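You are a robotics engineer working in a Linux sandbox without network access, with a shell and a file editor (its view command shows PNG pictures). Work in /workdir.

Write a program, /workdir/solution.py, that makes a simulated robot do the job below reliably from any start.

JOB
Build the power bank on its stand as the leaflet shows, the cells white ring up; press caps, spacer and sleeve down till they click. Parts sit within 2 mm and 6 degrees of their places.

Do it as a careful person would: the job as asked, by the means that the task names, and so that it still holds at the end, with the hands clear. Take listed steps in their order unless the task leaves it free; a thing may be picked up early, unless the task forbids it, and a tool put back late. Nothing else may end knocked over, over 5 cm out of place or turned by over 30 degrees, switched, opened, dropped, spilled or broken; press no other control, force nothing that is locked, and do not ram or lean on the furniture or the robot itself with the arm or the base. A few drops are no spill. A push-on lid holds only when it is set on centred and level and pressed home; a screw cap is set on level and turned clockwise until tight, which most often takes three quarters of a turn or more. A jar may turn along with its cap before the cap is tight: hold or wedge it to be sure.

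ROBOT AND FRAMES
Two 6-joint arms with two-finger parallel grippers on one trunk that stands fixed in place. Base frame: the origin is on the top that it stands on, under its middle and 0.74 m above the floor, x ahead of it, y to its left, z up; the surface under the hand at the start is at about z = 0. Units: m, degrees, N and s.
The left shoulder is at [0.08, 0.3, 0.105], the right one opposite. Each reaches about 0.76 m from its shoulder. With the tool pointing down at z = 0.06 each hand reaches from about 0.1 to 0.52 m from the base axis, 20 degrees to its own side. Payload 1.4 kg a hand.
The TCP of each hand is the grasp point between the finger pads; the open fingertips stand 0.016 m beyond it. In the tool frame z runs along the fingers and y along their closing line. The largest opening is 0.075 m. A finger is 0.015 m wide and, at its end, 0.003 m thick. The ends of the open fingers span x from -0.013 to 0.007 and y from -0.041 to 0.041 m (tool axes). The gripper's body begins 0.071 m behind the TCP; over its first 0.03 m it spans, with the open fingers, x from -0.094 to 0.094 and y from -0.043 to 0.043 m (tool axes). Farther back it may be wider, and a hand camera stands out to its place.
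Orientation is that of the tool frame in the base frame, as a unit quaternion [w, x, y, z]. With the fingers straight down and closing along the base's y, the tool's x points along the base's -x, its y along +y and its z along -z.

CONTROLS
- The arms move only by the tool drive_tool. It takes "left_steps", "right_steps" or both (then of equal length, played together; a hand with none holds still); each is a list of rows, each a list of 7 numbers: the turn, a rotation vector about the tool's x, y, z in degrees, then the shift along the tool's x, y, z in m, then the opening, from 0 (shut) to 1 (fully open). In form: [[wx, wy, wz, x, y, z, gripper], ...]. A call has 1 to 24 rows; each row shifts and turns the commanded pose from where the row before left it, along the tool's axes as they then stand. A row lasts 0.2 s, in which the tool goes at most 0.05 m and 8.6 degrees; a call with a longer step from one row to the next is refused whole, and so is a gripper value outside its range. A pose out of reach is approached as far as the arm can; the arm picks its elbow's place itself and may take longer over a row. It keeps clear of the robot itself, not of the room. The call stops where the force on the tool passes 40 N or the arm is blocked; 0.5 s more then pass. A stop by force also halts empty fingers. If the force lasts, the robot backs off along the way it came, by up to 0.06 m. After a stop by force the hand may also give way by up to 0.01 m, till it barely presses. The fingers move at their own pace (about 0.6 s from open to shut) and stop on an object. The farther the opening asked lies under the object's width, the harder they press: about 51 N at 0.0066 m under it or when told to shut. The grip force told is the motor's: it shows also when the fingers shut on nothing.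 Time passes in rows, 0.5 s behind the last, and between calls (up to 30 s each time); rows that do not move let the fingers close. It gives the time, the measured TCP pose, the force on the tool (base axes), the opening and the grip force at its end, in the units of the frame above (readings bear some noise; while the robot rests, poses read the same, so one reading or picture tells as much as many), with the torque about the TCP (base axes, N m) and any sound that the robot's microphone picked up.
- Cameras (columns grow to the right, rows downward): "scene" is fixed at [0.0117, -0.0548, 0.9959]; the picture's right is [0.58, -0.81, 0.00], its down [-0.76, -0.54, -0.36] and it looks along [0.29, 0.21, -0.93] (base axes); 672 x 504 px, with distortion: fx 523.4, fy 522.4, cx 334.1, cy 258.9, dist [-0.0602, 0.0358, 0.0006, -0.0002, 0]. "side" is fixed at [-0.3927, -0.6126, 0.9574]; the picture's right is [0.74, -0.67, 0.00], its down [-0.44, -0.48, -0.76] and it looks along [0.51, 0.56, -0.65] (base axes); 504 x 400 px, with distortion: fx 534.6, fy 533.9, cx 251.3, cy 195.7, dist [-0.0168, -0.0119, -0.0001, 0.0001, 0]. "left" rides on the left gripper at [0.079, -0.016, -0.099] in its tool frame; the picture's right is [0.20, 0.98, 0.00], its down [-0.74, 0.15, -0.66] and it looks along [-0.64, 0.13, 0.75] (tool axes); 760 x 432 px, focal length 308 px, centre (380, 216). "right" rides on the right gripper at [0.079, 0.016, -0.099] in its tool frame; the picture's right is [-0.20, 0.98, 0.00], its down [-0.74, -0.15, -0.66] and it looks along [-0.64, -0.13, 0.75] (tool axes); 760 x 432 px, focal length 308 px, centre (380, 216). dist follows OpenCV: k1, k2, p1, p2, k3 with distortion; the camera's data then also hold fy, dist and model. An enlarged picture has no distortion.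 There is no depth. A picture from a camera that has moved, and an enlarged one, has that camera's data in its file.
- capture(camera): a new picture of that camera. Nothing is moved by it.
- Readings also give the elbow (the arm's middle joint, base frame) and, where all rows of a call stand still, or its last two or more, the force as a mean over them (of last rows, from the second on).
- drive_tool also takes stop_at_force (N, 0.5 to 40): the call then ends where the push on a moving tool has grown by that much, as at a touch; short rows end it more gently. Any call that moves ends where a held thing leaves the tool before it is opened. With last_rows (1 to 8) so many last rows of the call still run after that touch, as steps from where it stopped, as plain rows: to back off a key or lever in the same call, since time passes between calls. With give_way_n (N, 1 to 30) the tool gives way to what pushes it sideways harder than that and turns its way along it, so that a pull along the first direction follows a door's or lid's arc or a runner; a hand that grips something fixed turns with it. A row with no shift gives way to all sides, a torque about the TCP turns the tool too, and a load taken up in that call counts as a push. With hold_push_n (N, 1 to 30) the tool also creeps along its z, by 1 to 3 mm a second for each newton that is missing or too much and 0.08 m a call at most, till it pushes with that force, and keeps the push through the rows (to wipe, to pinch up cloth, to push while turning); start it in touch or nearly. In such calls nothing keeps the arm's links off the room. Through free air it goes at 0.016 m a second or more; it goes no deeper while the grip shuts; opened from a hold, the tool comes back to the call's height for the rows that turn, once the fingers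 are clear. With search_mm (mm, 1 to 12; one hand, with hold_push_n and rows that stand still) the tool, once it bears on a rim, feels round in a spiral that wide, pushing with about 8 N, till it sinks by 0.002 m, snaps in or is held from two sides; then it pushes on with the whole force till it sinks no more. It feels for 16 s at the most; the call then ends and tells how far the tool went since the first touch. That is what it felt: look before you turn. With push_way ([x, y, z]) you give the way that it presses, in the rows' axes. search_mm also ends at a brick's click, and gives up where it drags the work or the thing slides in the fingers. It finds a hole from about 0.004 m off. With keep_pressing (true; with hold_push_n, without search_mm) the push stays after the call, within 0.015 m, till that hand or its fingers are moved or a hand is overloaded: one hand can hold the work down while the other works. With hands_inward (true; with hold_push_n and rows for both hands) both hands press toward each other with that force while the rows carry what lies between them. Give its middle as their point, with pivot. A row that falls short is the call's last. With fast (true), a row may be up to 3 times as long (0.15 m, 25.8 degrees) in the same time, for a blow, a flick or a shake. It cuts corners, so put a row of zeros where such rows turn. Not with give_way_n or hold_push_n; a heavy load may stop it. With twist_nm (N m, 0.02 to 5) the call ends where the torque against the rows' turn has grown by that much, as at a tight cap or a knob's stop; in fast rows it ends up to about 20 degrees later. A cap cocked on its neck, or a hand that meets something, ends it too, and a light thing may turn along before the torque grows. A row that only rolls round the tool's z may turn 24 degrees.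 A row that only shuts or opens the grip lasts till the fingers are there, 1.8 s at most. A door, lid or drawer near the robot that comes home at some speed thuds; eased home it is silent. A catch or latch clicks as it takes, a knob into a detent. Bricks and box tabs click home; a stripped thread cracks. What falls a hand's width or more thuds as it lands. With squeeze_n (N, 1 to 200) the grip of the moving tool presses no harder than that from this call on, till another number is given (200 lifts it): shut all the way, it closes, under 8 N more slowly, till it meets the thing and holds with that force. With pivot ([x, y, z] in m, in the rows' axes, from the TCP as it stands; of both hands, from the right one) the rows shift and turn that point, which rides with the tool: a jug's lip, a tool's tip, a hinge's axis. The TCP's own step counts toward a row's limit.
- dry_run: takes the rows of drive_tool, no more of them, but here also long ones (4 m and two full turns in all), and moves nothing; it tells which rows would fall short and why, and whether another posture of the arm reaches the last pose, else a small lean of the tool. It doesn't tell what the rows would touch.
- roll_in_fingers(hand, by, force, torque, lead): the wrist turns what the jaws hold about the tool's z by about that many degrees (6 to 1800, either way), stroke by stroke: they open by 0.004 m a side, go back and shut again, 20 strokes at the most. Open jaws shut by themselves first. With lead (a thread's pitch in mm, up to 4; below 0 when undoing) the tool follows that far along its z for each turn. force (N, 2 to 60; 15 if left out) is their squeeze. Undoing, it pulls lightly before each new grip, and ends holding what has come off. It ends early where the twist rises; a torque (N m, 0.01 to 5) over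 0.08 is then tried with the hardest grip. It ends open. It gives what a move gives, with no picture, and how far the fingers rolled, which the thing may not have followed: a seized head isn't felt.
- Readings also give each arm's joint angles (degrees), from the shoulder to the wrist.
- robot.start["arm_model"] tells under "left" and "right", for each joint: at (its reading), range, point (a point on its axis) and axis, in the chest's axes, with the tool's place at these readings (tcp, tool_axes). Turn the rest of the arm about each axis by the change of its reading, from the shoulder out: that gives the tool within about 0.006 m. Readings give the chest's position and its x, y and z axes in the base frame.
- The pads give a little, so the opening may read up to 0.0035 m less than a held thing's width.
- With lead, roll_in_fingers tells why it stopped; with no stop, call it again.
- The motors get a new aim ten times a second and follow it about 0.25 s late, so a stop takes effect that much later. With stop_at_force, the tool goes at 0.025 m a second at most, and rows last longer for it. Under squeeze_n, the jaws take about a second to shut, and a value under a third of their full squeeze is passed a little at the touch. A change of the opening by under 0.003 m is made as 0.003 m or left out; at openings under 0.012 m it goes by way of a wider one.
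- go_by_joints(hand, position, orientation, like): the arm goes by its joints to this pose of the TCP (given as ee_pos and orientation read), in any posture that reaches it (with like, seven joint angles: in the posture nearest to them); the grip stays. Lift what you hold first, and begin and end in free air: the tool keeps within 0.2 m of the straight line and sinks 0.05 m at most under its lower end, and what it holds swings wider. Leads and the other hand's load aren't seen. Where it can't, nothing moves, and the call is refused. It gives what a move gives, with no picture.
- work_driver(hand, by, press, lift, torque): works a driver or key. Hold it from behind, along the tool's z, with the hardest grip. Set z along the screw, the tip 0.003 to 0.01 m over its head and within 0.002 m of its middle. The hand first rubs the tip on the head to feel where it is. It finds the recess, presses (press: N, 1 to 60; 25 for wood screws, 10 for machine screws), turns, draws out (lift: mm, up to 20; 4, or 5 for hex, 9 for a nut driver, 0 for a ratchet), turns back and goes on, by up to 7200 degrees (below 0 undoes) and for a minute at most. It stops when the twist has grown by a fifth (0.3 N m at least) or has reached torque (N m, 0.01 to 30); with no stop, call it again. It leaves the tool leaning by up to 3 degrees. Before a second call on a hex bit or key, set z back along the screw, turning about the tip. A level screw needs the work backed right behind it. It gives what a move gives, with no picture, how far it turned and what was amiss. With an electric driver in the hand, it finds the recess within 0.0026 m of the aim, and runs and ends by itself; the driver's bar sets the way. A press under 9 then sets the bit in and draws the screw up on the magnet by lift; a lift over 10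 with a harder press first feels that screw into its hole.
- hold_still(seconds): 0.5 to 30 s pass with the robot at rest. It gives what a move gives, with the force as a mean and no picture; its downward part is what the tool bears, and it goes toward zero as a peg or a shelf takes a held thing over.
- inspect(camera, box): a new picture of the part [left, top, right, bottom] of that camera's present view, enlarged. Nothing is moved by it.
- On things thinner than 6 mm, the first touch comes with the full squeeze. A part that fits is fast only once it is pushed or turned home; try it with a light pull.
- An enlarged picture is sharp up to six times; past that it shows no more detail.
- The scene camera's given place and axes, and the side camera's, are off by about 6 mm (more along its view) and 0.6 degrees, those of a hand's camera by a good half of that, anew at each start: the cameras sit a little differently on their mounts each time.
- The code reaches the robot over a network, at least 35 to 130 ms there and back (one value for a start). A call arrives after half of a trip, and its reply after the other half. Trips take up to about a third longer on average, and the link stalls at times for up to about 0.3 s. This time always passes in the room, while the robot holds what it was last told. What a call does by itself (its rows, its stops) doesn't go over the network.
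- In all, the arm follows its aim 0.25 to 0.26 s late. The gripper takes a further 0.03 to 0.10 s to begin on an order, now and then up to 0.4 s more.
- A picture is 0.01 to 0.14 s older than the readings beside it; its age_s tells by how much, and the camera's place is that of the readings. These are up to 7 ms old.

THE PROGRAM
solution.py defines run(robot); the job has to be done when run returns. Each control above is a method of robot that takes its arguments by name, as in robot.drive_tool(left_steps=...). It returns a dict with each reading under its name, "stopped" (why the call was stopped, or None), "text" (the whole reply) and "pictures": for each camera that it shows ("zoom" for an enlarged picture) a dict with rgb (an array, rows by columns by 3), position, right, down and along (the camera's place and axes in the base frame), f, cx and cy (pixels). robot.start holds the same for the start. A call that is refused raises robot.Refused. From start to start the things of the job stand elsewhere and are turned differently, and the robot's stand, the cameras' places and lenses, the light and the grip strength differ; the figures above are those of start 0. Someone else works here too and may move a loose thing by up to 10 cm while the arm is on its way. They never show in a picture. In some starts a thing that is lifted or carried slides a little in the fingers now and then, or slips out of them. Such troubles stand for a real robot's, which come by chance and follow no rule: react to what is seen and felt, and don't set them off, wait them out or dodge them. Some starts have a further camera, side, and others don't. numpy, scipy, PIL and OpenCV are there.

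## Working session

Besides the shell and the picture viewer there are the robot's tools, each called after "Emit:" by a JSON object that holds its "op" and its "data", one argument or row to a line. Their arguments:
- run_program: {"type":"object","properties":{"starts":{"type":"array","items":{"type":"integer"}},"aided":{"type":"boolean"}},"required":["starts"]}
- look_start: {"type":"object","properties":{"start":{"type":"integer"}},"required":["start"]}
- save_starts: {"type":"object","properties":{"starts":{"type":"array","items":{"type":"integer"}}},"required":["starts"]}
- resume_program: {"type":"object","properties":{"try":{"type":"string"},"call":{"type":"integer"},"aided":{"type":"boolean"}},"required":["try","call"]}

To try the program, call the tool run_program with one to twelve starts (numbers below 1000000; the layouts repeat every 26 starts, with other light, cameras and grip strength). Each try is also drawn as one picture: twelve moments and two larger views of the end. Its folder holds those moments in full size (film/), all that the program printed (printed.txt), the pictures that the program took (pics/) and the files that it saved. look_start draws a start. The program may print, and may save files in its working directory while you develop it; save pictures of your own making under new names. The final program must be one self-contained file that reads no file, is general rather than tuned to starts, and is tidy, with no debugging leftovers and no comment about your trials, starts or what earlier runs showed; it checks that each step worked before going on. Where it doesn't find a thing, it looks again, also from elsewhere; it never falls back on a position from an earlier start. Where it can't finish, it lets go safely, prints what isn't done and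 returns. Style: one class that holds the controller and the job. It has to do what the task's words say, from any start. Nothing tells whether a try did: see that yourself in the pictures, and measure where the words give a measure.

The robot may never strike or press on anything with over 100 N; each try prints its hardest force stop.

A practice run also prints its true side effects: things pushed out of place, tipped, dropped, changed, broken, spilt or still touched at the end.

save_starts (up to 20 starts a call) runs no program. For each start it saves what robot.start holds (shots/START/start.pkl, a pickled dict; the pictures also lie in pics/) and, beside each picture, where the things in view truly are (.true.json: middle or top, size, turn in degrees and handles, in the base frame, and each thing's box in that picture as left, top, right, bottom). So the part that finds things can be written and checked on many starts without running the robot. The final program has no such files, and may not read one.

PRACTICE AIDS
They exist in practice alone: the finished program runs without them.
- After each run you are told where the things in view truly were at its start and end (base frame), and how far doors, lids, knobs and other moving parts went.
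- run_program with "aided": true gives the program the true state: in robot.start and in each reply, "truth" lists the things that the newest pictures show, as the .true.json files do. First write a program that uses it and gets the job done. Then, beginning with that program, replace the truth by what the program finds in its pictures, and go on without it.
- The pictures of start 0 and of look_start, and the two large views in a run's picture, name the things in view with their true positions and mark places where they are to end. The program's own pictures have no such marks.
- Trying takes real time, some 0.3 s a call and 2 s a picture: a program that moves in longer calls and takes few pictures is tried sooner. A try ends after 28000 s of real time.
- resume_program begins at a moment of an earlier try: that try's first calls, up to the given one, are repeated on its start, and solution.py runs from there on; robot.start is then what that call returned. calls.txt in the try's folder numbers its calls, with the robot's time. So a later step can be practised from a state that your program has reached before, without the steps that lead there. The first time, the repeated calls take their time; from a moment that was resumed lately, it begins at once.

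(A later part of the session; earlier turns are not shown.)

```bash
cd /workdir && cat src/i_handle.py
```

```text
    # ------------------------------------------------------------ handling

    def look(self, hand, things, zoom=True):
        view = self.photograph(hand.camera, things if zoom else ())
        return [self.observe(view, thing) for thing in things]

    def feel(self, view, thing, least, *slips):
        """Observes a held thing that may have slid in the fingers, by so many times the usual slip."""
        return self.observe(view, thing, least, [finger_spread(thing.pose, SLIP * k ** 2) for k in slips])

    def regard(self, hand, X, asides):
        """Takes the held thing to the pose X, or so far aside of it, and looks how it sits in the fingers."""
        thing = hand.held
        postures = [self.posture(hand, shift(z=abs(aside) / 4) @ X @ shift(y=aside) @ inv(thing.pose)) for aside in asides]
        for q in sorted(postures, key=lambda q: excess(0.012 - self.clearance(hand, q), 0.004) + np.abs(q - hand.read).sum()):
            self.travel(hand, q)
            if self.feel(self.photograph(hand.camera, [thing]), thing, 0.68, 0.4, 1.5):
                return
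            if self.feel(self.photograph(hand.camera), thing, 0.75, 2.5):
                return
        raise Trouble(f'the {thing.kind} sits badly in the fingers')

    def watch(self, hand):
        """Looks at the held thing close to its place, where the dark foot cap is lost in its own shadow."""
        thing, guides = hand.held, self.guides(hand.held)
        view = self.photograph(hand.camera, [thing] + guides[:1])
        if thing.kind != 'foot cap':
            self.feel(view, thing, 0.7, 0.05, 1)
        return [self.observe(view, guide) for guide in guides]

    def lose(self, hand):
        thing, hand.held = hand.held, None
        self.miss(thing)

    def unsure(self, thing, across, up, tilt, spin):
        """Widens the estimate of a thing at rest: mm and degrees in the base's axes."""
        X = self.pose(thing)
        self.loosen(thing, level_spread(X, across, across, up, tilt, tilt, 0.01 if thing.kind == 'cell' and X[2, 2] > 0.7 else spin))

    def rise(self, hand, height):
        X = self.pose(hand)
        self.glide(hand, frame(p=height * (EZ if hand.held else upward(X))) @ X, 0.04)

    def hover(self, hand, thing, grip, height):
        """Takes the hand to a height over its grip, and makes sure that the thing is still there."""
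        self.attempt = (hand.name, X := self.pose(thing) @ grip)
        self.park(self.mate(hand))
        heights = height + min(2 * self.doubt(hand, thing), 0.03), height
        q = np.array([self.posture(hand, frame(p=way * h) @ X) for h in heights for way in (upward(X), EZ)])
        self.travel(hand, q[np.minimum(self.clearance(hand, q), 0.004).argmax()])
        if self.doubt(hand, hand.camera) > 0.003:
            self.study_fingers(hand)
        self.unsure(thing, 3, 0.3, 0.2, 3)
        self.confirm(self.photograph(hand.camera), thing)

    def confirm(self, view, thing):
        if not self.observe(view, thing, 0.6, (STILL, level_spread(self.pose(thing), 8, 8, 5, 0.5, 0.5, 3))):
            self.miss(thing)
            thing.tried.append(thing.last)
            raise Trouble(f'the {thing.kind} is not where it was')

    def centre(self, hand, thing, above, within):
        """Brings the open fingers to a pose over the thing, evenly on both sides of it."""
        self.move(hand, [self.posture(hand, above())], 0.3)
        if not self.look(hand, [thing])[0] and thing is not self.mate(hand).held:
            self.confirm(self.photograph(hand.camera, [thing]), thing)
        for _ in range(3):
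            if abs(offset(above(), self.pose(hand))[1]) < within:
                break
            self.approach(hand, self.posture(hand, above()))

    def close_on(self, hand, thing, width, leeway=0.0):
        """Shuts the fingers, and tells whether they have met the thing where it is that wide."""
        self.grip(hand, 0, squeeze_n=thing.part.squeeze)
        self.note('width', thing, self.width(hand))
        hand.bite = self.width(hand)
        return -4 * MM < hand.bite - width < 2 * MM + leeway

    def pick(self, leg):
        hand, thing, entry = leg.hand, leg.thing, leg.grip @ leg.skew
        self.relabel(thing, leg.turn)

        def over(height):
            X = self.pose(thing) @ entry
            return frame(p=height * upward(X)) @ X

        askew = np.abs(rotvec(leg.skew[:3, :3]))
        width = leg.width + askew @ [0.01, 0, 0.02]
        depth = depth_of(self.pose(thing), thing.shape, entry) + askew[0] * width / 2
        q = np.array([self.posture(hand, over(height)) for height in (0, 0.015, 0.03)])
        near = [thing] + self.built() * (thing.parent is self.stand)
        hand.opening = max(width + np.array([0.03, 0.024, 0.019, 0.014]),
                           key=lambda w: min(self.clearance(hand, q, near, w).min(), 0.005) + (0.05 - askew[0]) * w)
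        self.hover(hand, thing, entry, min(depth, 0.04) + 0.03)
        self.centre(hand, thing, lambda: over(depth + 0.012), 0.2 * (hand.opening - width))
        grounded = max(1.5 * MM - tip_height(over(0), hand.opening), 0)
        self.lower(hand, over(grounded), (0.7 if thing.part.thin else 2.5) * MM)
        if grounded > 0.5 * MM:
            self.glide(hand, shift(z=-0.003) @ over(0), 0.012, scatter=None)
        if not self.close_on(hand, thing, leg.width, width - leg.width):
            self.grip(hand, max(self.width(hand), width) + 0.012)
            self.rise(hand, depth + 0.02)
            if thing.strayed:
                self.miss(thing)
            raise Trouble(f'the {thing.kind} was not gripped well')
        halfway = offset(leg.grip, entry) / 2
        X = inv(nudge(leg.grip, halfway + offset(entry, self.relative(thing, hand)[0]) * [1, 0, 1, 0, 1, 0]))
        seated = thing.parent is self.stand
        thing.home = None if seated or thing.strayed or askew.any() else self.pose(thing)
        self.take(hand, thing, X, spread(1, 0.3, 1, 1, 1.5, 0.5) + np.diag(np.r_[0.005 * askew[[0, 0, 0]], askew / 2] ** 2))
        self.rise(hand, 0.025 + seated * thing.part.lead)

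    def rake(self, thing, hand, start, pull):
        """Lowers the closed fingers behind a thing and draws it over the table. As it may tumble, it is looked for anew."""
        hand.opening = 0.0
        self.hover(hand, thing, start, 0.035)
        self.centre(hand, thing, lambda: shift(z=0.02) @ self.pose(thing) @ start, 0.002)
        X = self.pose(thing) @ start
        self.lower(hand, X, 1.5 * MM)
        X = shift(z=-5 * MM * self.flush(thing)) @ X
        self.glide(hand, pull @ X, 0.02, X, scatter=None)
        self.note('raked', offset(pull @ X, self.pose(hand)), self.push(hand) / 1000)
        self.rise(hand, 0.035)
        thing.pose, self.caution = pull @ thing.pose, CAUTION
        self.miss(thing)
        self.look_around(LOOKOUTS[0])

    def take(self, hand, thing, X, cov):
        self.restart(thing, hand, X, finger_spread(X, cov))
        hand.held, thing.tried = thing, []

    def hand_over(self, giver):
        """Turns the held thing over by passing it to the other hand, and gives that hand."""
        thing, taker = giver.held, self.mate(giver)
        X, grip, width = self.meeting(giver)
        self.attempt = (giver.name, X)
        self.travel(giver, self.posture(giver, X))
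        self.feel(self.photograph(giver.camera, [thing]), thing, 0.68, 0.4, 1.5)
        taker.opening = width + 0.024

        def before(distance):
            return self.pose(thing) @ grip @ shift(z=-distance)

        self.travel(taker, self.posture(taker, before(0.07)))
        for hand in self.hands:
            self.loosen(hand, np.diag(np.r_[OFFSETS / 4, np.zeros(6)] ** 2))
        self.look(taker, [thing], zoom=False)
        self.centre(taker, thing, lambda: before(0.025), 0.002)
        self.glide(taker, before(0), 0.015)
        self.look(taker, [thing])
        for _ in range(4):
            miss = offset(before(0), self.pose(taker))
            self.note('met', miss)
            if np.all(np.abs(miss[:3]) < np.array([3, 3, 1.2]) * MM):
                break
            self.approach(taker, self.posture(taker, before(0)))
        X = inv(nudge(grip, offset(before(0), self.pose(taker)) * [1, 0, 1, 0, 1, 0]))
        if not self.close_on(taker, thing, width):
            self.grip(taker, width + 0.024)
            self.glide(taker, before(0.07))
            self.park(taker)
            raise Trouble(f'the {thing.kind} was not taken over')
        giver.held, thing.home = None, None
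        self.take(taker, thing, X, spread(1.5, 0.5, 1.5, 2, 2, 2))
        self.grip(giver, self.width(giver) + 0.016)
        self.glide(giver, self.pose(giver) @ shift(z=-0.07), 0.04)
        self.park(giver)
        return taker

    def set_aside(self, hand):
        """Stands the held thing on the table, from where it can be fetched with a better grip."""
        self.feel(self.photograph(hand.camera), hand.held, 0.68, 0.4, 1.5)
        spot, cost = self.resting_spot(hand)
        if cost > PASSING and hand.held.kind != 'sleeve':
            hand = self.hand_over(hand)
            spot, _ = self.resting_spot(hand)
        self.park(self.mate(hand))
        self.put_down(hand, spot)

    def release(self, hand, parent, gap):
        """Opens the fingers and draws them up till they are clear of the thing."""
        thing, hand.held = hand.held, None
        depth = depth_of(self.pose(thing), thing.shape, inv(thing.pose))
        self.attach(thing, parent)
        self.grip(hand, self.width(hand) + gap)
        self.rise(hand, depth + 0.02)
        return thing

    def put_down(self, hand, spot):
        thing = hand.held
        self.attempt = (hand.name, spot @ inv(thing.pose))
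        self.travel(hand, self.posture(hand, shift(z=0.025) @ spot @ inv(thing.pose)))
        self.feel(self.photograph(hand.camera, [thing]), thing, 0.68, 0.4, 1.5)
        self.glide(hand, shift(z=0.008) @ spot @ inv(thing.pose))
        self.glide(hand, shift(z=-0.005) @ spot @ inv(thing.pose), 0.012, scatter=None)
        X = self.pose(thing)
        self.release(hand, None, 0.012)
        self.settle(hand, thing, shift(*(X - spot)[:2, 3]) @ spot)

    def settle(self, hand, thing, X, doubt=5):
        """Looks where a thing that was let go at the pose X has come to rest, within some mm and degrees of it."""
        self.restart(thing, None, X, STILL)
        self.unsure(thing, doubt, 0.4, 0.3, doubt - 2)
        if not self.look(hand, [thing], zoom=False)[0]:
            self.miss(thing)
            raise Trouble(f'the {thing.kind} is not where it was set down')

    def relabel(self, thing, T):
        """Gives the thing other axes in which it has the same shape."""
        self.redefine(thing, thing.parent, thing.pose @ T, adjoint(inv(T)) @ np.eye(len(self.cov))[thing.slot])

    # ------------------------------------------------------------ the lying sleeve

    def hook(self, hand, sleeve, end, dip, pinch):
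        """Tips up that end of the lying sleeve with one finger, and pinches its wall."""
        hand.opening = BITE * np.tan(DIPS[dip]) + 0.012
        self.hover(hand, sleeve, end @ BEFORE[dip, pinch], 0.03)
        self.centre(hand, sleeve, lambda: self.pose(sleeve) @ end @ BEFORE[dip, pinch], 0.002)
        X = self.pose(sleeve) @ end
        self.glide(hand, X @ HOOKED[dip, pinch], 0.015)
        self.note('hooked', offset(X @ HOOKED[dip, pinch], self.pose(hand)))
        self.follow(hand, [self.posture(hand, X @ hooking(DIPS[dip], share) @ PINCHES[pinch]) for share in eased(16)], None)
        self.grip(hand, 0, squeeze_n=sleeve.part.squeeze)
        self.note('width', sleeve, self.width(hand))
        self.restart(sleeve, hand, inv(end @ RIM @ PINCHES[pinch]), spread(2, 0.5, 3, 2, 3, 1))
        hand.held, hand.bite, sleeve.home = sleeve, 0.0, None
        self.rise(hand, 0.02)
        if not self.feel(self.photograph(hand.camera), sleeve, 0.6, 0, 1):
            self.grip(hand, hand.opening + 0.03)
            self.lose(hand)
            raise Trouble('the sleeve was not caught')

    def lay_down(self, hand, spot, end, dip, pinch):
        """Sets the far edge of the pinched sleeve on the table and lowers it about that edge."""
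        sleeve, X = hand.held, spot @ end
        self.travel(hand, self.posture(hand, shift(z=0.02) @ X @ TIPPED[dip, pinch]))
        self.glide(hand, shift(z=-0.002) @ X @ TIPPED[dip, pinch], 0.02, scatter=None)
        hand.held = None
        self.restart(sleeve, None, spot, STILL)
        self.grip(hand, BITE * np.tan(DIPS[dip]) + 0.012)
        self.follow(hand, [self.posture(hand, X @ hooking(DIPS[dip], share) @ PINCHES[pinch]) for share in 1 - eased(16)], None)
        self.glide(hand, X @ BEFORE[dip, pinch])
        self.rise(hand, 0.03)
        self.settle(hand, sleeve, spot)

    def stand_up(self, sleeve, reluctance):
        """Sets the lying sleeve upright. Where its top end is hard to get at, it is first laid down the other way round."""
        for hand in self.hands:
            self.park(hand)
        self.read_label(self.photograph(self.scene, [sleeve]), sleeve)
        costs = np.array([self.hook_costs(sleeve, self.pose(sleeve) @ end) + extra for end, extra in zip(ENDS, (0, 12 + reluctance))])
        other_end, h, dip, pinch = np.unravel_index(costs.argmin(), costs.shape)
        self.note('HOOK', other_end, h, dip, pinch, costs.min() / 1000, costs[1 - other_end].min() / 1000)
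        hand = self.hands[h]
        self.hook(hand, sleeve, ENDS[other_end], dip, pinch)
        if other_end:
            spot, dip = self.turning_spot(hand, pinch)
            self.lay_down(hand, spot, ENDS[1], dip, pinch)
        else:
            self.set_aside(hand)

    # ------------------------------------------------------------ fitting

    def guides(self, thing):
        """The built parts that show the thing's place: of the cells, the two that are nearest to it."""
        cells = sorted(self.built('cell'), key=lambda t: np.linalg.norm(self.relative(t, thing)[0][:2, 3]))
        return [t for kind in thing.part.guides for t in (cells[:2] if kind == 'cell' else self.built(kind)) if t is not thing]

    def place_of(self, thing, seat, height=0.0):
        """The thing's pose at a height over its seat, going by where the part that takes it really sits."""
        base = self.built(thing.part.guides[0])[0]
        origin, stand = self.pose(base) @ inv(base.seat), self.pose(self.stand)
        axes = stand @ turn(EZ, yaw_of(inv(stand) @ origin)) @ seat
        return frame(axes[:3, :3], apply(origin, seat[:3, 3] + EZ * thing.part.lead)) @ shift(z=height - thing.part.lead)

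    def misfit(self, thing, seat):
        """How far the thing is off its seat: sideways at its worse end, in height, and in tilt."""
        miss = offset(self.place_of(thing, seat), self.pose(thing))
        self.note('misfit', thing, miss)
        return sideways(miss, thing.shape), miss[2], np.linalg.norm(miss[3:5])

    def crossing(self, hand, entry, q):
        """The posture, and the held thing's miss, when the shoulder alone lowers it from q to its entry."""
        q = q.copy()
        for _ in range(3):
            X = forward(hand.base, np.array([q, q + [0, 1e-4, 0, 0, 0, 0]]) + hand.error.sum(0))
            z = (inv(entry) @ X @ hand.held.pose)[:, 2, 3]
            q[1] -= z[0] * 1e-4 / (z[1] - z[0])
        return q, offset(entry, forward(hand.base, q + hand.error.sum(0)) @ hand.held.pose)

    def align(self, hand, seat):
        """Sets all joints but the shoulder for the entry, so that the last descent needs that joint alone.
        Each round turns just the joints whose own scatter is less than the miss that they mend."""
        thing = hand.held
        weights = np.array([1, 1, 0, 0.03, 0.03, lever(thing.shape)]) / MM
        goal = self.posture(hand, self.place_of(thing, seat, thing.part.lead) @ inv(thing.pose))
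        goal[1] -= 0.008 / self.reach(hand)
        for attempt in range(12):
            self.approach(hand, goal)
            self.watch(hand)
            entry = self.place_of(thing, seat, thing.part.lead)
            posture, miss = self.crossing(hand, entry, hand.read)
            self.note('align', thing, miss, sideways(miss, thing.shape))
            if sideways(miss, thing.shape) < (0.7 + 0.05 * attempt) * MM and np.linalg.norm(miss[3:5]) < 1.3 * DEG:
                break
            rates = np.array([self.crossing(hand, entry, hand.read + 1e-3 * e)[1] - miss for e in np.eye(6)]).T / 1e-3
            goal = hand.read + best_turns(rates * weights[:, None], miss * weights)
            gap = (self.crossing(hand, entry, goal)[0][1] - goal[1]) * self.reach(hand)
            if not 0.0055 < gap < 0.013:
                goal[1] += (gap - 0.008) / self.reach(hand)
        return posture[1]

    def push(self, hand):
        return self.reading[hand.name + '_contact_force'][2]

    def sink(self, hand, seat, shoulder):
        """Lowers the held thing by the shoulder, past the given angle, till it is in or bears on something."""
        part = hand.held.part
        way = shoulder - hand.read[1] + part.sink / self.reach(hand)
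        self.follow(hand, hand.read + np.outer(eased(8), SHOULDER_ONLY * way), None)
        for _ in range(8):
            inside = self.misfit(hand.held, seat)[1] < part.lead - part.sink + 0.5 * MM
            if inside or self.push(hand) > (8 if part.sink > 2 * MM else 3):
                break
            self.send(hand, [hand.aim + SHOULDER_ONLY * 0.003 / self.reach(hand)])

    def count_parts(self, view):
        """Makes sure that the parts which are about to be covered are still in their seats."""
        for thing in itertools.chain(*self.uppermost()[:1]):
            fit = self.measure(view, thing, STILL)
            if fit and fit.share > 0.5 and fit.match < 0.3:
                self.miss(thing)
                raise Trouble(f'the {thing.kind} has left its seat')

    def insert(self, hand, seat):
        """Brings the held thing down onto its seat; lifts it again where it lands on a rim."""
        thing, part = hand.held, hand.held.part
        self.attempt = (hand.name, self.place_of(thing, seat) @ inv(thing.pose))
        for _ in range(3):
            self.regard(hand, self.place_of(thing, seat, part.lead + 0.02), (0.065, -0.065))
            view = self.photograph(hand.camera)
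            if thing.kind == 'cell' and thing.strayed and self.read_ends([view], thing):
                raise Trouble('the cell is upside down')
            if not any([self.observe(view, guide, 0.6, (STILL, SHOVE)[:1 + (guide is self.stand)]) for guide in self.guides(thing)]):
                raise Trouble('the stand is not in sight')
            self.count_parts(view)
            self.sink(hand, seat, self.align(hand, seat))
            self.watch(hand)
            aside, height, _ = self.misfit(thing, seat)
            if aside < 1.6 * MM if part.sink <= 2 * MM else aside < 3.5 * MM and height < part.lead - part.sink / 2:
                if part.lead > 0.01:
                    self.glide(hand, self.place_of(thing, seat, -0.004) @ inv(thing.pose), 0.015, scatter=None)
                return
            self.rise(hand, max(part.lead - height, 0) + 0.015)
        raise Trouble(f'the {thing.kind} does not go in')

    def press(self, hand):
        """Sends the command on down past what the tool bears on, till it clicks or pushes hard enough."""
        X, clicks = forward(hand.base, hand.aim), self.clicks
        self.unsure(self.stand, 1, 0, 0, 0.5)
        try:
            for depth in np.arange(1, 19) * self.give(hand):
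                self.send(hand, [inverse(hand.base, shift(z=-depth) @ X)] * 2)
                self.note('press', depth, self.push(hand) / 1000, self.pose(hand)[2, 3])
                if self.clicks > clicks or self.push(hand) > 36:
                    break
            self.send(hand, [inverse(hand.base, shift(z=-d) @ X) for d in np.linspace(depth, 0, 4)[1:]])
        except Trouble:
            if 'force' not in str(self.reading['stopped']):
                raise

    def relax(self, hand):
        """Takes the load off a held part, since a loaded catch would throw it out as the fingers open."""
        self.send(hand, [hand.read + hand.sag - 0.8 * hand.friction * SHOULDER_ONLY] * 2)

    def tap(self, hand, thing, grip, along):
        """Presses a cap home with the fingertips, so far along it from its middle."""
        height, gap = np.multiply(thing.part.press, MM)
        touch = shift(along, 0, height) @ touching(grip)
        self.grip(hand, gap, squeeze_n=20)
        self.glide(hand, shift(z=0.012) @ self.pose(thing) @ touch)
        self.look(hand, self.guides(thing)[:1] + [thing] * (thing.kind != 'foot cap'))
        self.lower(hand, shift(z=0.002) @ self.pose(thing) @ touch, 0.01)
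        self.glide(hand, shift(z=-0.004) @ self.pose(thing) @ touch, 0.012, scatter=None)
        self.press(hand)
        self.rise(hand, 0.03)
        self.grip(hand, 0.045)

    def check(self, hand, thing, seat):
        """Looks whether the thing, let go, is on its seat. The foot cap doesn't show in the stand's dark pocket."""
        self.restart(thing, self.stand, inv(self.pose(self.stand)) @ self.place_of(thing, seat, 1 * MM), STILL)
        self.unsure(thing, 1.5, 2.5, 2, 1.5)
        if thing.kind == 'foot cap':
            return self.look(hand, [self.stand])[0]
        view = self.photograph(hand.camera, self.guides(thing) + [thing])
        for guide in self.guides(thing):
            self.observe(view, guide)
        if not self.observe(view, thing, 0.6, (STILL, spread(5, 5, 5, 6, 5, 0.01 if thing.kind == 'cell' else 5))):
            self.miss(thing)
            raise Trouble(f'the {thing.kind} is not where it was let go')
        aside, height, tilt = self.misfit(thing, seat)
        return aside < 2.5 * MM and height < 3 * MM and tilt < 4 * DEG

    def fit(self, hand, seat):
        """Fits the held thing. A part that snaps in is home when it has clicked, any other when it is seen to be."""
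        thing, part, clicks, grip = hand.held, hand.held.part, self.clicks, inv(hand.held.pose)
        try:
            self.insert(hand, seat)
            if part.press == 'held' and self.clicks == clicks:
                self.press(hand)
            if part.press and self.clicks == clicks:
                self.relax(hand)
            self.release(hand, self.stand, 0.015 if thing.kind == 'board' else 0.007)
        except Trouble:
            if thing.last is None or np.linalg.norm(apply(inv(self.pose(self.stand) @ seat), thing.last)[:2]) > 0.008:
                raise
            print(f'The {thing.kind} has slipped out right over its place.')
            thing.last = None
            self.grip(hand, 0.045)
            self.rise(hand, 0.025)
        home = self.clicks > clicks or self.check(hand, thing, seat)
        if part.press:
            for along in (0, 0.3, -0.3):
                if home and part.press != 'held' and self.clicks == clicks:
                    self.tap(hand, thing, grip, along * (thing.shape.high[0] - 0.006))
            home = self.clicks > clicks
        self.note('fitted', thing, home, self.clicks - clicks)
        if not home:
            raise Trouble(f'the {thing.kind} is not home')
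        thing.seat = seat
        if part.press:
            self.restart(thing, self.stand, seat, spread(0.3, 0.3, 0.3, 0.3, 0.2, 0.3))
        else:
            self.expect(self.stand, thing, seat, 0.6, 0.6, 0.6, 1, 0.5, 0.7)

    # ------------------------------------------------------------ the job

    def loose(self, part):
        """The loose parts of a kind; where none is known, it is looked for from ever other places."""
        for bearings in LOOKOUTS:
            if things := [t for t in self.found(part.kind) if t.seat is None]:
                return things
            self.look_around(bearings)
        for thing in self.things:
            thing.tried = []
        self.troubles[len(self.built())] += 3
        raise Trouble(f'no {part.kind} is in sight')

    def fetch(self, part):
        """Gets a loose part of this kind into a hand that can fit it; gives the hand and the seat."""
        things = self.loose(part)
        for reluctance in (0, 6, 12, 24, 48, 96):
            if part.kind == 'sleeve' and self.pose(things[0])[2, 2] < 0.7:
                self.stand_up(things[0], 3 * reluctance)
                continue
            leg = min((self.plan(t, reluctance) for t in things), key=lambda leg: leg.cost)
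            self.note('plan', leg)
            things = [leg.thing]
            if leg.effort > 18 and (way := self.way_out(leg.thing, leg.effort + 5 - reluctance)):
                self.rake(leg.thing, *way)
                things = self.loose(part)
                continue
            self.pick(leg)
            if leg.seat is not None:
                return leg.hand, leg.seat
            self.set_aside(leg.hand)
        raise Trouble(f'the {part.kind} cannot be brought to the stand')

    def look_around(self, bearings):
        """Swings the folded arms to the bearings, and looks what has gone from its place and where it is."""
        for hand, bearing in zip(self.hands, bearings):
            self.park(hand, bearing)
        views = [self.kept(self.photograph(hand.camera)) for hand in self.hands] + [self.overview()]
        for thing in self.found():
            if thing is self.stand:
                self.observe(views[-1], thing, 0.7, (STILL, SHOVE, 50 * SHOVE))
            elif thing.parent is None and self.gone(views[-1], thing):
                self.miss(thing)
        self.search(views)
        for thing in self.things:
            if thing.last is not None or thing.pose is None and thing.part.seats:
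                self.track_down(thing, views)
        if all(thing.last is None for thing in self.things):
            self.review(views[-1])

    def review(self, overview):
        """Looks, from the top down, whether parts that only rest in their seats have been knocked off."""
        for things in self.uppermost():
            fallen = [thing for thing in things if not self.in_place(thing, overview)]
            for thing in fallen:
                self.miss(thing)
            if len(fallen) < len(things):
                return

    def let_go(self):
        """Draws the hands back from whatever they are close to, and sets down what they hold."""
        for hand in self.hands:
            if hand.held and self.width(hand) < 0.4 * hand.bite:
                self.lose(hand)
            if self.clearance(hand, hand.read) < 0 < body_room(hand, self.posture(hand, shift(z=0.03) @ self.pose(hand))):
                self.rise(hand, 0.03)
            if hand.held and hand.held.home is None:
                self.set_aside(hand)
            elif hand.held:
                self.put_down(hand, hand.held.home)

    def recover(self):
        """After a trouble: notes the grip that failed, frees the hands, and looks what has changed."""
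        self.failures += [self.attempt] * bool(self.attempt)
        self.attempt = None
        self.let_go()
        self.look_around(LOOKOUTS[0])

    def wanted(self):
        """The parts that are still to be fitted, in the leaflet's order."""
        return [part for part in PARTS.values() if len(self.built(part.kind)) < len(part.seats)]

    def build(self):
        calm = True
        while self.wanted():
            part = self.wanted()[0]
            try:
                if calm:
                    self.fit(*self.fetch(part))
                    self.caution = CAUTION
                    self.note('done', part)
                else:
                    self.recover()
                    calm = True
            except self.setbacks as trouble:
                print(f'{part.kind}: {trouble}')
                self.note('TROUBLE', str(trouble))
                calm = False
                self.troubles[len(self.built())] += 1
                if self.troubles.max() >= 16:
                    raise Trouble(f'the {part.kind} could not be fitted') from trouble

    def withdraw(self):
        """Sets down whatever is still held, and folds the arms away from the stand."""
        for _ in range(3):
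            try:
                self.let_go()
                for hand in self.hands:
                    self.park(hand, -45 if self.pose(self.stand)[1, 3] / hand.base[1] > 1.2 else 60)
                return
            except self.setbacks as trouble:
                print(f'withdrawing: {trouble}')

    def note(self, *what):
        pass

    def run(self):
        try:
            self.survey()
            try:
                self.build()
            finally:
                self.withdraw()
        except self.setbacks as trouble:
            print(f'Giving up: {trouble}.')
        missing = [part.kind for part in self.wanted()]
        print('Not fitted: ' + ', '.join(missing) + '.' if missing else 'The power bank is built.')


def run(robot):
    PowerBankBuilder(robot).run()
```

```bash
cd /workdir && cat src/f_job.py && sed -n 1,330p src/g_class.py
```

```text
# ---------------------------------------------------------------- the job

DOWN = turn(EY, np.pi)
FLIPS = np.array([np.eye(4), turn(EZ, np.pi)])
TIP = 16 * MM


def resting(kind, axis, degrees):
    """The pose of a part that lies on the table, turned over about the axis, with its middle over the origin."""
    over = turn(axis, degrees * DEG)
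    corners = apply(over, MODELS[kind].corners)
    return shift(*-(corners.min(0) + corners.max(0))[:2] / 2, -corners[:, 2].min()) @ over


def grips(width, tips, along=(0,), leans=range(-30, 41, 10), bite=0.0, spin=0, roll=0, cost=0):
    """Grips on a part that rests rolled about its length: how wide it is there, the fingertips' heights and
    their places along it (mm). The fingers close across the part turned by spin, and lean about a point that
    is a bite behind their tips (degrees)."""
    return [Record(pose=flat(x * MM, 0, (z + max(bite, 4 * abs(np.sin(lean * DEG)))) * MM, spin * DEG)
                   @ turn(EY, -lean * DEG) @ DOWN @ shift(z=bite * MM - TIP),
                   width=width * MM, roll=roll, cost=cost + abs(x) / 10)
            for z in tips for x in along for lean in leans]


def part(kind, seats=(), lead=0, sink=0, fitting=(), carrying=(), turning=(), squeeze=0, guides=(), press=None,
         waits=0.0, tumbles=(), twins=(0, 180)):
    """A part's data, lengths in mm. Seats: x and z on the stand. Lead: how high over its seat it first meets
    its place. Sink: how far it then goes in by the shoulder alone. Its grips serve for fitting it, only for
    carrying it, or only for turning it over between the hands. Guides: the parts that show its place.
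    Press: 'held', or the height and the gap at which the fingertips press it home. Waits: the height at which
    it is laid out. Tumbles: the turns after which it also lies still."""
    shape, holds = MODELS[kind], [*fitting, *carrying, *turning]
    middle = shift(z=shape.bodies[0][0][:, 2].mean())
    return Record(kind=kind, seats=[shift(x * MM, 0, z * MM) for x, z in seats], lead=lead * MM, sink=sink * MM,
                  grips=np.array([inv(resting(kind, EX, hold.roll)) @ hold.pose for hold in holds]),
                  widths=np.array([hold.width for hold in holds]), costs=np.array([hold.cost for hold in holds]),
                  fitting=slice(len(fitting)), upright=slice(len(fitting) + len(carrying)), squeeze=squeeze,
                  guides=guides, press=press, waits=shift(z=waits * MM), thin=shape.high[2] < 0.02,
                  rests=[np.eye(4)] + [resting(kind, *tumble) for tumble in tumbles],
                  twins=[middle @ turn(EX, a * DEG) @ inv(middle) for a in twins])


def overturned(width, tips, thickness, along=(0, -32, 32)):
    """The grips on a long part that lies upside down or on its side."""
    return grips(width, [tips], along, roll=180) + grips(thickness, [width - 12], along[:1], roll=90, cost=2)


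ALONG = (0, -32, 32)
PARTS = {p.kind: p for p in (
    part('stand', twins=[0]),
    part('holder', twins=[0]),
    part('foot cap', [(0, 14)], 4.5, 1.5, grips(29.4, [2.6], ALONG), [], overturned(29.4, 3, 9.8),
         20, ('stand',), (5, 0), waits=13, tumbles=[(EX, 180)]),
    part('plate', [(0, 19)], 7.5, 1, grips(21.4, [-0.6], ALONG), [], overturned(21.4, 0, 3),
         15, ('stand',), waits=13, tumbles=[(EX, 180)]),
    part('spacer', [(0, 21)], 6, 4, grips(22.2, [10]), grips(22.2, [10], ALONG[1:]),
         grips(22.2, [10], ALONG, roll=180) + grips(22, [10], (-10.5, 10.5), roll=90),
         30, ('stand',), 'held', tumbles=[(EX, 90)], twins=(0, 90, 180, 270)),
    part('cell', [(x, 22) for x in ROW], 21, 6, grips(18.4, [50], leans=range(-100, 101, 10), bite=6), [],
         grips(18.4, [50], leans=range(-105, 106, 15), bite=6, roll=180),
         25, ('spacer', 'stand', 'cell'), tumbles=[(EY, 90)]),
    part('bridge', [(0, 79.5)], 7.5, 6, grips(25.4, [3.5], ALONG), [], overturned(25.4, 3, 10.3),
         25, ('spacer', 'stand', 'cell'), waits=2.5),
    part('board', [(0, 89.8)], 4.7, 2, grips(18.5, [-1.7], ALONG) + grips(6.6, [3.5], PORTS, cost=2), [],
         overturned(18.5, 5, 2.5), 15, ('bridge', 'stand'), waits=13),
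    part('sleeve', [(0, 19)], 71, 6, grips(29.4, [60, 46, 33]) + grips(29.4, [25], leans=(0, 10), cost=1), grips(29.4, [60], ALONG[1:]), [],
         30, ('bridge', 'stand', 'board'), 'held', tumbles=[(EX, 90)]),
    part('top cap', [(0, 101.5)], 4, 2, grips(29.4, [3.8], ALONG), grips(29.4, [1.5], ALONG), overturned(29.4, 1, 7),
         20, ('sleeve', 'stand'), (7, 14), tumbles=[(EX, 180)]),
    part('dust cap', [(x, 103.5) for x in PORTS], 5, 3, grips(12, [5]),
         grips(12, [3]) + grips(20, [4], leans=range(-60, 61, 10), spin=90, cost=1), grips(6, [5.6], roll=180),
         15, ('top cap', 'sleeve'), (9, 0), tumbles=[(EX, 59), (EX, 90), (EX, 180)]))}

# Where there is no room for a straight grip, the fingers come askew, and the part gives way as they close.
SKEW_ANGLES = np.array([*itertools.product((0, -15, 15), (0, -18, 18)), (-30, 0), (30, 0)])
SKEWS = np.array([shift(z=TIP) @ turn(EX, a) @ turn(EZ, b) @ shift(z=-TIP) for a, b in SKEW_ANGLES * DEG])
SKEW_COSTS = np.abs(SKEW_ANGLES).sum(1) / 3
MEETINGS = np.array([flat(x, y, 0.19, yaw * DEG) @ turn(EY, -lean * DEG) @ DOWN @ turn(EZ, roll * DEG)
                     for x in (0.23, 0.29) for y in (-0.05, 0.05) for yaw in range(-90, 91, 30)
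                     for lean in (40, 65, 90) for roll in range(-90, 91, 30)])
PASSING = 30
LOOKALIKES = (('spacer', 'top cap'), ('foot cap', 'holder', 'fingers'))
PEEKS = np.array([turn(EZ, yaw * DEG) @ turn(EY, lean * DEG) @ DOWN @ shift(0.015, 0, -0.09)
                  for yaw in range(0, 360, 20) for lean in (-30, -15, 0, 15, 30)])
SEARCH_ORDER = ['stand', 'plate', 'sleeve', 'top cap', 'bridge', 'board', 'spacer', 'holder', 'foot cap',
                *['dust cap'] * 2, *['cell'] * 5]

# The sleeve is too wide to be gripped as it lies. One finger dips into an open end, under the upper wall,
# and tips it up about its far edge till the wall is in line with the fingers and can be pinched.
ENDS = np.array([np.eye(4), shift(z=86 * MM) @ turn(EY, np.pi)])
RIM, FAR_EDGE, BITE = shift(0, 14.1 * MM, 86 * MM), shift(y=-14.7 * MM), 20 * MM
DIPS = np.array([28, 35, 42]) * DEG
PINCHES = np.array([shift(x * MM, 0, -BITE) @ turn(EY, lean * DEG) @ DOWN @ flip @ shift(z=-TIP)
                    for x in (-22, 0, 22) for lean in range(-45, 46, 15) for flip in FLIPS])


def hooking(dip, share):
    """In the lying sleeve's axes: where a pinch is counted from, when that share of the tipping is done."""
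    tipped = FAR_EDGE @ turn(EX, -share * dip) @ inv(FAR_EDGE)
    return tipped @ RIM @ turn(EX, (share - 1) * dip) @ shift(y=(1 - share) * BITE * np.tan(dip) / 2)


BEFORE, HOOKED, TIPPED = (np.array([hooking(dip, share) @ shift(z=back) @ PINCHES for dip in DIPS])
                          for share, back in ((0, BITE + 14 * MM), (0, 0), (1, 0)))
HOOK_COSTS = np.array([[-6], [-4], [4]]) + (PINCHES[:, 0, 3] / 0.025) ** 2

SIGNS = {'left': np.array([-1, 1, 1, 1, 1, -1]), 'right': np.array([1, 1, 1, 1, -1, 1])}
FRICTION = np.array([0.4, 1.0, 0.75, 0.55, 0.45, 0.35]) * DEG
SCATTER = np.array([0.1, 0.2, 0.27, 0.15, 0.08, 0.13]) * DEG
BACK = np.array([1.3, 1.5, 1.8, 1.5, 1.3, 1.5]) * DEG
OFFSETS = np.array([1.6, 0.8, 1.0, 3, 2, 3.5]) * DEG
DRIFT = np.array([0.15, 0.35, 0.2, 0.2, 0.15, 0.15]) * DEG
PLAY, TOUCH, CAUTION = 0.1 * DEG, 6.5, 4 * MM
SHOULDER_ONLY = np.eye(6)[1]
STILL, SLIP = np.zeros((6, 6)), spread(4, 0.1, 4, 0.5, 7, 0.3)
SHOVE = spread(6, 6, 0.1, 0.1, 0.1, 3)
LOOKOUTS = ((60, 60), (-45, 60), (60, -45), (0, 0), (-80, 30), (30, -80))


def symmetries(kind, X):
    """The turns about its own axis after which a thing at pose X looks the same and can be gripped."""
    if kind == 'cell':
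        level = np.arctan2(X[2, 1], X[2, 0])
        return np.array([turn(EZ, level + a * DEG) for a in range(0, 360, 15 if abs(X[2, 2]) > 0.7 else 180)])
    return FLIPS[:1] if kind == 'sleeve' and X[2, 2] < 0.7 else FLIPS


def laid(part, X):
    """The poses in which a part lies still on the table, at the place and in the direction that it has at pose X."""
    shape = MODELS[part.kind]
    long = np.argmax(shape.high - shape.low)
    return [flat(*apply(X, shape.middle)[:2], 0, np.arctan2(*X[1::-1, long]) - np.arctan2(*rest[1::-1, long])) @ flip @ rest
            for rest in part.rests for flip in FLIPS[:1 + (abs(rest[2, 2]) < 0.9)]]


def depth_of(X, shape, grip):
    """How far the fingertips reach down beside a thing at pose X."""
    return apply(X, shape.corners)[:, 2].max() - apply(X @ grip, EZ * TIP)[2] + 5 * MM * np.sin(tilt_of(X @ grip @ DOWN))


def upward(X):
    """The steepest way along which the fingers of a tool at pose X can be drawn off what lies between them."""
    return unit(EZ - X[:3, 1] * X[2, 1])


def tip_height(X, width):
    """The height of the lower fingertip (with a negative width, of the upper one), for arrays of tool poses."""
    return X[..., 2, 3] + TIP * X[..., 2, 2] - np.abs(X[..., 2, 1]) * width / 2 - np.abs(X[..., 2, 0]) * 4 * MM


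def touching(X):
    """The tool pose X, shifted till the lowest part of its closed fingertips is at the origin."""
    corners = apply(X, [(6 * MM, 0, TIP), (-5 * MM, 0, TIP)])
    return frame(p=-corners[corners[:, 2] < corners[:, 2].min() + MM].mean(0)) @ X


RAKES = np.array([shift(z=2.5 * MM) @ touching(turn(EZ, yaw * DEG) @ turn(EY, lean * DEG) @ turn(EX, roll * DEG) @ DOWN)
                  for yaw in range(0, 360, 15) for lean in range(-30, 31, 15) for roll in range(-48, 49, 12)])
CLOSED_FINGERS = np.array([(x, y * (2.5 + 0.2 * up), 16 - up) for up in range(0, 33, 4) for x in (7, -5 - up) for y in (-1, 1)]) * MM


def lever(shape):
    """How far from its middle a part's fit is felt."""
    return min(1.8 * (shape.high[0] - shape.high[1]), 0.048)


def sideways(miss, shape):
    """How far a miss puts the worse end of a part aside."""
    return np.hypot(miss[0], abs(miss[1]) + lever(shape) * abs(miss[5]))


def excess(amount, scale):
    return (np.maximum(amount, 0) / scale) ** 2


def eased(count):
    return (1 - np.cos(np.arange(1, count + 1) * np.pi / count)) / 2


def best_turns(rates, miss):
    """The joint turns, the shoulder's left out, that promise the least miss when their own scatter is counted."""
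    options = []
    for chosen in itertools.product((0, 1), (0,), (0, 1), (0, 1), (0, 1), (0, 1)):
        A = rates * chosen
        turns = -np.linalg.solve(A.T @ A + 20 * np.eye(6), A.T @ miss)
        if any(chosen):
            options.append((np.sum((miss + A @ turns) ** 2) + 0.4 * np.sum((A * SCATTER) ** 2), turns * chosen))
    return min(options, key=lambda option: option[0])[1]


def level_spread(X, *sigma):
    """A spread along the base's axes, carried into those of the pose X."""
    A = adjoint(frame(X[:3, :3].T))
    return A @ spread(*sigma) @ A.T


def finger_spread(X, cov):
    """A spread about the fingertips along the tool's axes, carried into those of a thing held at pose X."""
    A = adjoint(inv(X) @ shift(z=TIP - 4 * MM))
    return A @ cov @ A.T


class Trouble(Exception):
    """A step has not worked."""


class PowerBankBuilder:
    """Keeps one Kalman estimate of the arms' errors, the cameras and the parts, and builds by it."""

    def __init__(self, robot):
        self.robot, self.reading = robot, robot.start
        self.cov, self.nodes = np.zeros((0, 0)), []
        self.hands = [self.new_hand(name) for name in BASES]
        self.scene = self.new_camera('scene', None, spread(7, 7, 12, 0.7, 0.7, 0.7))
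        self.things = [self.new_node(kind, None, None, np.eye(6), shape=MODELS[kind], part=PARTS[kind], seat=None,
                                     last=None, tried=[], strayed=False) for kind in SEARCH_ORDER]
        self.stand = self.things[0]
        self.stand.seat = np.eye(4)
        self.heights, self.cards = np.full(COLUMNS.shape[:2], np.inf), np.zeros(COLUMNS.shape[:2], bool)
        self.field, self.clicks, self.failures, self.attempt, self.caution = None, 0, [], None, CAUTION
        self.troubles = np.zeros(len(self.things), int)
        self.setbacks = (Trouble, robot.Refused, np.linalg.LinAlgError)

    # ------------------------------------------------------------ the estimate

    def new_node(self, kind, parent, pose, cov, **more):
        node = Record(kind=kind, parent=parent, pose=pose, slot=slice(len(self.cov), len(self.cov) + len(cov)), **more)
        self.cov = block_diag(self.cov, cov)
        self.nodes.append(node)
        return node

    def new_hand(self, name):
        """A hand's errors are a lasting offset and a passing play for each joint."""
        hand = self.new_node('hand', None, None, np.diag(np.r_[OFFSETS, np.full(6, PLAY)] ** 2), name=name,
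                             base=BASES[name], error=np.zeros((2, 6)), read=self.joints(name),
                             sag=np.zeros(6), friction=FRICTION, lag_cov=np.tile(np.diag([0.5 * DEG, 0.15 * DEG]) ** 2, (6, 1, 1)), opening=OPEN, held=None, anchored=False)
        hand.aim = hand.read
        hand.camera = self.new_camera(name, hand, spread(4, 4, 4, 0.4, 0.4, 0.4))
        return hand

    def new_camera(self, name, parent, cov):
        picture = self.robot.start['pictures'][name]
        gain = table_gain(picture['rgb'])
        return self.new_node('camera', parent, inv(self.pose(parent)) @ camera_pose(picture), cov, name=name,
                             gain=np.ones(3) if gain is None else gain, f=picture['f'],
                             centre=np.array([picture['cx'], picture['cy']]), size=np.array(picture['rgb'].shape[1::-1]))

    def pose(self, node):
        if node is None:
            return np.eye(4)
        if node.kind == 'hand':
            return forward(node.base, node.read + node.error.sum(0))
        return self.pose(node.parent) @ node.pose

    def rates(self, node):
        """How a node moves, in its own axes, with each error of the estimate."""
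        if node is None:
            return np.zeros((6, len(self.cov)))
        rates = self.rates(node.parent)
        if node.kind == 'hand':
            rates[:, node.slot] = np.tile(jacobian(node.base, node.read + node.error.sum(0)), 2)
        else:
            rates = adjoint(inv(node.pose)) @ rates
            rates[:, node.slot] += np.eye(6)
        return rates

    def relative(self, a, b):
        """The pose of b in the axes of a, and its rates."""
        Z = inv(self.pose(a)) @ self.pose(b)
        return Z, self.rates(b) - adjoint(inv(Z)) @ self.rates(a)

    def doubt(self, a, b):
        """How far from its estimate b may well be, as seen from a."""
        H = self.relative(a, b)[1][:3]
        return np.sqrt(np.trace(H @ self.cov @ H.T))

    def update(self, H, information, pull):
        PH = self.cov @ H.T
        gain = PH @ np.linalg.inv(np.eye(len(H)) + information @ H @ PH)
        self.cov = self.cov - gain @ information @ PH.T
        self.cov = (self.cov + self.cov.T) / 2
        change = gain @ pull
        for node in self.nodes:
            if node.kind == 'hand':
                node.error = node.error + change[node.slot].reshape(2, 6)
            elif node.pose is not None:
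                node.pose = nudge(node.pose, change[node.slot])

    def expect(self, a, b, X, *sigma):
        """Takes it as measured that b has the pose X in the axes of a."""
        Z, H = self.relative(a, b)
        information = np.linalg.inv(spread(*sigma))
        self.update(H, information, information @ offset(Z, X))

    def restart(self, node, parent, pose, cov):
        node.parent, node.pose = parent, pose
        self.cov[node.slot], self.cov[:, node.slot] = 0, 0
        self.cov[node.slot, node.slot] = cov

    def redefine(self, node, parent, pose, H):
        T = np.eye(len(self.cov))
        T[node.slot] = H
        node.parent, node.pose, self.cov = parent, pose, T @ self.cov @ T.T

    def attach(self, node, parent):
        self.redefine(node, parent, *self.relative(parent, node))

    def loosen(self, node, cov):
        self.cov[node.slot, node.slot] += cov

    def found(self, *kinds):
        return [t for t in self.things if t.pose is not None and (not kinds or t.kind in kinds)]

    def distance(self, thing, points):
        return prism_distance(self.pose(thing), thing.shape.high, thing.shape.high[2], points)

    def built(self, *kinds):
        return [t for t in self.found(*kinds) if t.seat is not None]

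    # ------------------------------------------------------------ seeing

    def photograph(self, camera, things=()):
        """All of a camera's view, or the part of it that shows the given things."""
        low, high = np.zeros(2), camera.size
        if things:
            where = np.vstack([pixels(camera, apply(self.relative(camera, t)[0], t.shape.corners)) for t in things])
            where = np.clip(where, 0, camera.size)
            half = camera.size / 2 * np.clip(np.max((np.ptp(where, axis=0) + 40) / camera.size), 0.25 if camera.parent else 0.17, 1)
            middle = np.clip((where.min(0) + where.max(0)) / 2, half, camera.size - half)
            low, high = middle - half, middle + half
        picture = self.robot.inspect(camera=camera.name, box=np.r_[low, high].tolist())['pictures']['zoom']
        gain = table_gain(picture['rgb'])
        camera.gain = camera.gain if gain is None else gain
        return Record(image=picture['rgb'] * camera.gain.astype(np.float32), f=picture['f'], camera=camera,
                      centre=np.array([picture['cx'], picture['cy']]) - 0.5,
                      fingers=[(inv(camera.pose), jaws(self.width(camera.parent)), 1.0 * MM)] if camera.parent else [])

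    def overview(self):
        """A sharp view from the scene camera."""
        whole = self.robot.capture(camera='scene')['pictures']['scene']
        tile = self.scene.size / 3
        boxes = [np.clip(np.r_[tile * at - 3, tile * np.add(at, 1) + 3], 0, np.tile(self.scene.size, 2))
                 for at in itertools.product(range(3), repeat=2)]
        view = mosaic(whole, [self.robot.inspect(camera='scene', box=b.tolist())['pictures']['zoom'] for b in boxes], 3)
        view.camera, view.fingers = self.scene, []
        self.loosen(self.scene, spread(0.5, 0.5, 0.5, 0.03, 0.03, 0.03))
        return view

    def kept(self, view):
        """Ties a hand's view to the place where it was taken, so that it still serves after the hand has moved."""
        node = self.new_node('camera', view.camera, np.eye(4), STILL)
        self.attach(node, None)
        view.camera = node
        return view

    def blockers(self, view, thing, Z):
        """The fingers and the things that may stand before the given one in the view."""
        def extent(X, shape):
            middle = apply(X, (shape.low + shape.high) / 2)
            return unit(middle), np.arcsin(min(np.linalg.norm(shape.high - shape.low) / 2 / np.linalg.norm(middle), 1))

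        way, size = extent(Z, thing.shape)
        blockers, to_camera = list(view.fingers), inv(self.pose(view.camera))
        for other in self.found():
            Y = to_camera @ self.pose(other)
            other_way, other_size = extent(Y, other.shape)
            open_to_view = other is thing or other is self.stand or (other.kind, thing.kind) == ('foot cap', 'plate')
            if not open_to_view and way @ other_way > np.cos(size + other_size):
                blockers.append((Y, other.shape, 0.5 * MM))
        return blockers

    def absorb(self, view, thing, fit):
        Z, H = self.relative(view.camera, thing)
        slop = spread(0.1, 0.1, 0.15, 0.3, 0.3, 100) if thing.kind == 'cell' else spread(0.1, 0.1, 0.15, 0.2, 0.1, 0.1)
        soften = np.linalg.inv((5 if thing.kind in ('stand', 'holder') else 1) * np.eye(6) + fit.information @ slop)
        self.update(H, soften @ fit.information, soften @ (fit.information @ offset(Z, fit.pose) + fit.pull))

    def measure(self, view, thing, moved):
        """The fit of a thing in the view, where enough of it shows."""
        Z, H = self.relative(view.camera, thing)
        if not np.any(inside(view, pixels(view, apply(Z, thing.shape.corners)))):
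            return None
        prior = 1.5 * (H @ self.cov @ H.T + moved) + spread(0.4, 0.4, 0.4, 0.3, 0.3, 0.3)
        fit = fit_pose(view, Z, thing.shape, prior, self.blockers(view, thing, Z))
        self.note('observe', view, thing, Z, fit, fit is not None and fit.match > 0.6)
        if fit and np.trace(prior[:3, :3]) > 0.016 ** 2:
            return fit if fit.match + min(fit.share, 0.75) / 2 > 1.13 else None
        return fit if fit and (fit.share >= 0.15 or fit.count >= 25 and fit.match > 0.8) else None

    def observe(self, view, thing, least=0.6, moves=(STILL,)):
        """Corrects the estimate by how the thing shows in the view, and tells whether it does. It may have
        moved by any of the given spreads, but each wider one has to fit clearly better."""
        best = None
        for moved in moves:
            fit = self.measure(view, thing, moved) if least < 1 else None
            if fit and fit.match >= least:
                best, least = (fit, moved), fit.match
            least += 0.1
        if best:
            self.loosen(thing, best[1])
            self.absorb(view, thing, best[0])
        return best is not None

    def study_fingers(self, hand):
        """Finds where the camera sits on the hand, from the fingertips in its view."""
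        shape = jaws(self.width(hand))
        tips = self.new_node('tips', hand, np.eye(4), STILL, shape=model(shape.bodies[:2]))
        for things in ([], [tips]):
            view = self.photograph(hand.camera, things)
            Z, H = self.relative(hand.camera, hand)
            fit = fit_pose(view, Z, shape, 1.5 * H @ self.cov @ H.T + spread(0.3, 0.3, 0.3, 0.1, 0.1, 0.1))
            if fit and fit.match > 0.85:
                self.absorb(view, hand, fit)

    def read_label(self, view, sleeve):
        """Gives the sleeve the axes in which its label, a little nearer to the top end, fits best."""
        Z = self.relative(view.camera, sleeve)[0]
        fits = [fit_pose(view, Z @ end, sleeve.shape, spread(2, 2, 2, 1, 1, 1), view.fingers) for end in ENDS]
        self.note('label', [fit and round(fit.match, 2) for fit in fits])
        self.relabel(sleeve, ENDS[np.argmax([fit.match if fit else 0 for fit in fits])])

    def read_ends(self, views, cell):
        """Turns the cell's axes over where its white ring shows at the other end, and tells whether it does."""
        upright, overturned = (sum(cell_end(view, self.relative(view.camera, cell)[0] @ twin) for view in views)
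                               for twin in cell.part.twins)
        self.note('ends', upright, overturned)
        if overturned > upright:
            self.relabel(cell, cell.part.twins[1])
        return overturned > upright

    def candidates(self, view, thing):
        """Fits of the thing at the places where its colour shows, each with a score."""
        eye, part, shape = self.pose(view.camera), thing.part, thing.shape
        rests = part.rests if thing.kind == 'sleeve' else [part.waits]
        found = []
        for rest in rests:
            upright = rest[2, 2] > 0.7
            spin = 0.01 if thing.kind == 'cell' and upright else 5
            sigma = (5, 5, 7, 0.7, 0.7, spin) if view.camera is self.scene else (6, 6, 10, 2.5, 2.5, spin)
            places = likely_places(coarsened(view), eye, thing.kind, rest, SEARCH_ORDER.count(thing.kind) + 3)
            for X in (place @ flip @ rest for place in places for flip in FLIPS[:2 - upright]):
                fit = None if self.taken(X, shape) else fit_pose(view, inv(eye) @ X, shape, level_spread(X, *sigma), view.fingers)
                if fit:
                    found.append(Record(view=view, fit=fit, place=X, score=fit.match * min(1, fit.share / 0.7)))
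        return found

    def taken(self, X, shape):
        """Whether a known thing or the robot itself is where the shape would be."""
        middle = apply(X, (shape.low + shape.high) / 2)
        return (any(self.distance(t, middle) < 0.012 for t in self.found())
                or any(prism_distance(Y, (r, r), height, middle) < 0.003 for Y, r, height in FIXTURES))

    def search(self, views):
        """Looks for the missing things in the views."""
        options, unseen = {}, []
        for thing in (t for t in self.things if t.pose is None and t.last is None):
            if thing.kind not in options:
                options[thing.kind] = sorted((c for view in views for c in self.candidates(view, thing) if c.score > 0.62),
                                             key=lambda c: c.score + 0.1 * (c.view.camera is self.scene))
            while options[thing.kind] and thing.pose is None:
                best = options[thing.kind].pop()
                eye = self.pose(best.view.camera)
                X = eye @ best.fit.pose
                way = X[:3, 3] - eye[:3, 3]
                rest = flat(*(eye[:3, 3] + way * (best.place[2, 3] - eye[2, 3]) / way[2]),
                            yaw_of(X @ inv(best.place))) @ frame(best.place[:3, :3])
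                if not self.taken(rest, thing.shape):
                    self.restart(thing, None, rest, STILL)
                    self.unsure(thing, 40, 2.5 if thing.kind == 'bridge' else 0.4, 0.3, 10)
                    self.absorb(best.view, thing, best.fit)
                    self.note('adopt', best.view, thing, best.fit.pose, best.fit, True)
                    unseen += [(view, thing) for view in views if view is not best.view and not self.observe(view, thing, 0.85)]
        for view, thing in unseen:
            self.observe(view, thing, 0.7)

    def carve(self, view):
        """Notes as free whatever the view looks through on its way to the table or a known thing."""
        eye = self.pose(view.camera)
        coarse = coarsened(view)
        ground = cv2.morphologyEx(coloured(coarse, 'table', 'card').astype(np.uint8), cv2.MORPH_OPEN, np.ones((3, 3), np.uint8))
        for thing in self.found():
            if view.camera is self.scene or thing.part.thin:
                ground |= silhouette(coarse, inv(eye) @ self.pose(thing), thing.shape, 0.006)
        ground = cv2.morphologyEx(ground, cv2.MORPH_CLOSE, np.ones((7, 7), np.uint8))
        self.heights = np.minimum(self.heights, free_heights(coarse, eye, ground > 0))
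        if view.camera is self.scene:
            self.cards |= lookup(coarse, coloured(coarse, 'card'), apply(inv(eye), FEET))
        for thing in self.found():
            X, height = self.pose(thing), thing.shape.high[2]
            self.heights[prism_distance(X, thing.shape.high, height, FEET + EZ * apply(X, EZ * height / 2)[2]) < 0.012] = 0
        self.field = None

    def survey(self):
        """Folds the arms and finds the parts and the free room."""
        views = []
        for hand in self.hands:
            bearing = hand.read[0]
            self.anchor(hand)
            self.move(hand, [self.stance(hand, bearing, 0.32, 10), self.stance(hand, bearing)])
            self.study_fingers(hand)
        for bearings in ((0, 45), (20, 60)):
            for inward in bearings:
                for hand in self.hands:
                    self.move(hand, [self.stance(hand, -np.sign(hand.base[1]) * inward * DEG)])
                views += [self.kept(self.photograph(hand.camera)) for hand in self.hands] + [self.overview()]
            self.search(views)
            if all(t.pose is not None for t in self.things if t.kind != 'holder'):
                break
        if self.stand.pose is None:
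            raise Trouble('the stand is not in sight')
        for view in views:
            if self.doubt(view.camera, self.stand) < 0.008:
                self.carve(view)

    # ------------------------------------------------------------ things that have fallen or were moved

    def miss(self, thing):
        """Notes that a thing is no longer where it was."""
        thing.last = apply(self.pose(thing), thing.shape.middle)
        self.note('LOST', thing, thing.last)
        thing.pose, thing.seat, thing.strayed = None, None, True

    def gone(self, view, thing):
        """Whether bare ground shows in the view where the thing should be."""
        shown = silhouette(coarsened(view), self.relative(view.camera, thing)[0], thing.shape, 0)
        bare = coloured(coarsened(view), 'table', 'card')[shown]
        return len(bare) > 50 and bare.mean() > (0.7 if thing.part.thin and thing.part.seats else 0.35)

    def sights(self, views, thing):
        """Each view with its camera's pose and its votes for the missing thing. Known things of a like colour
```

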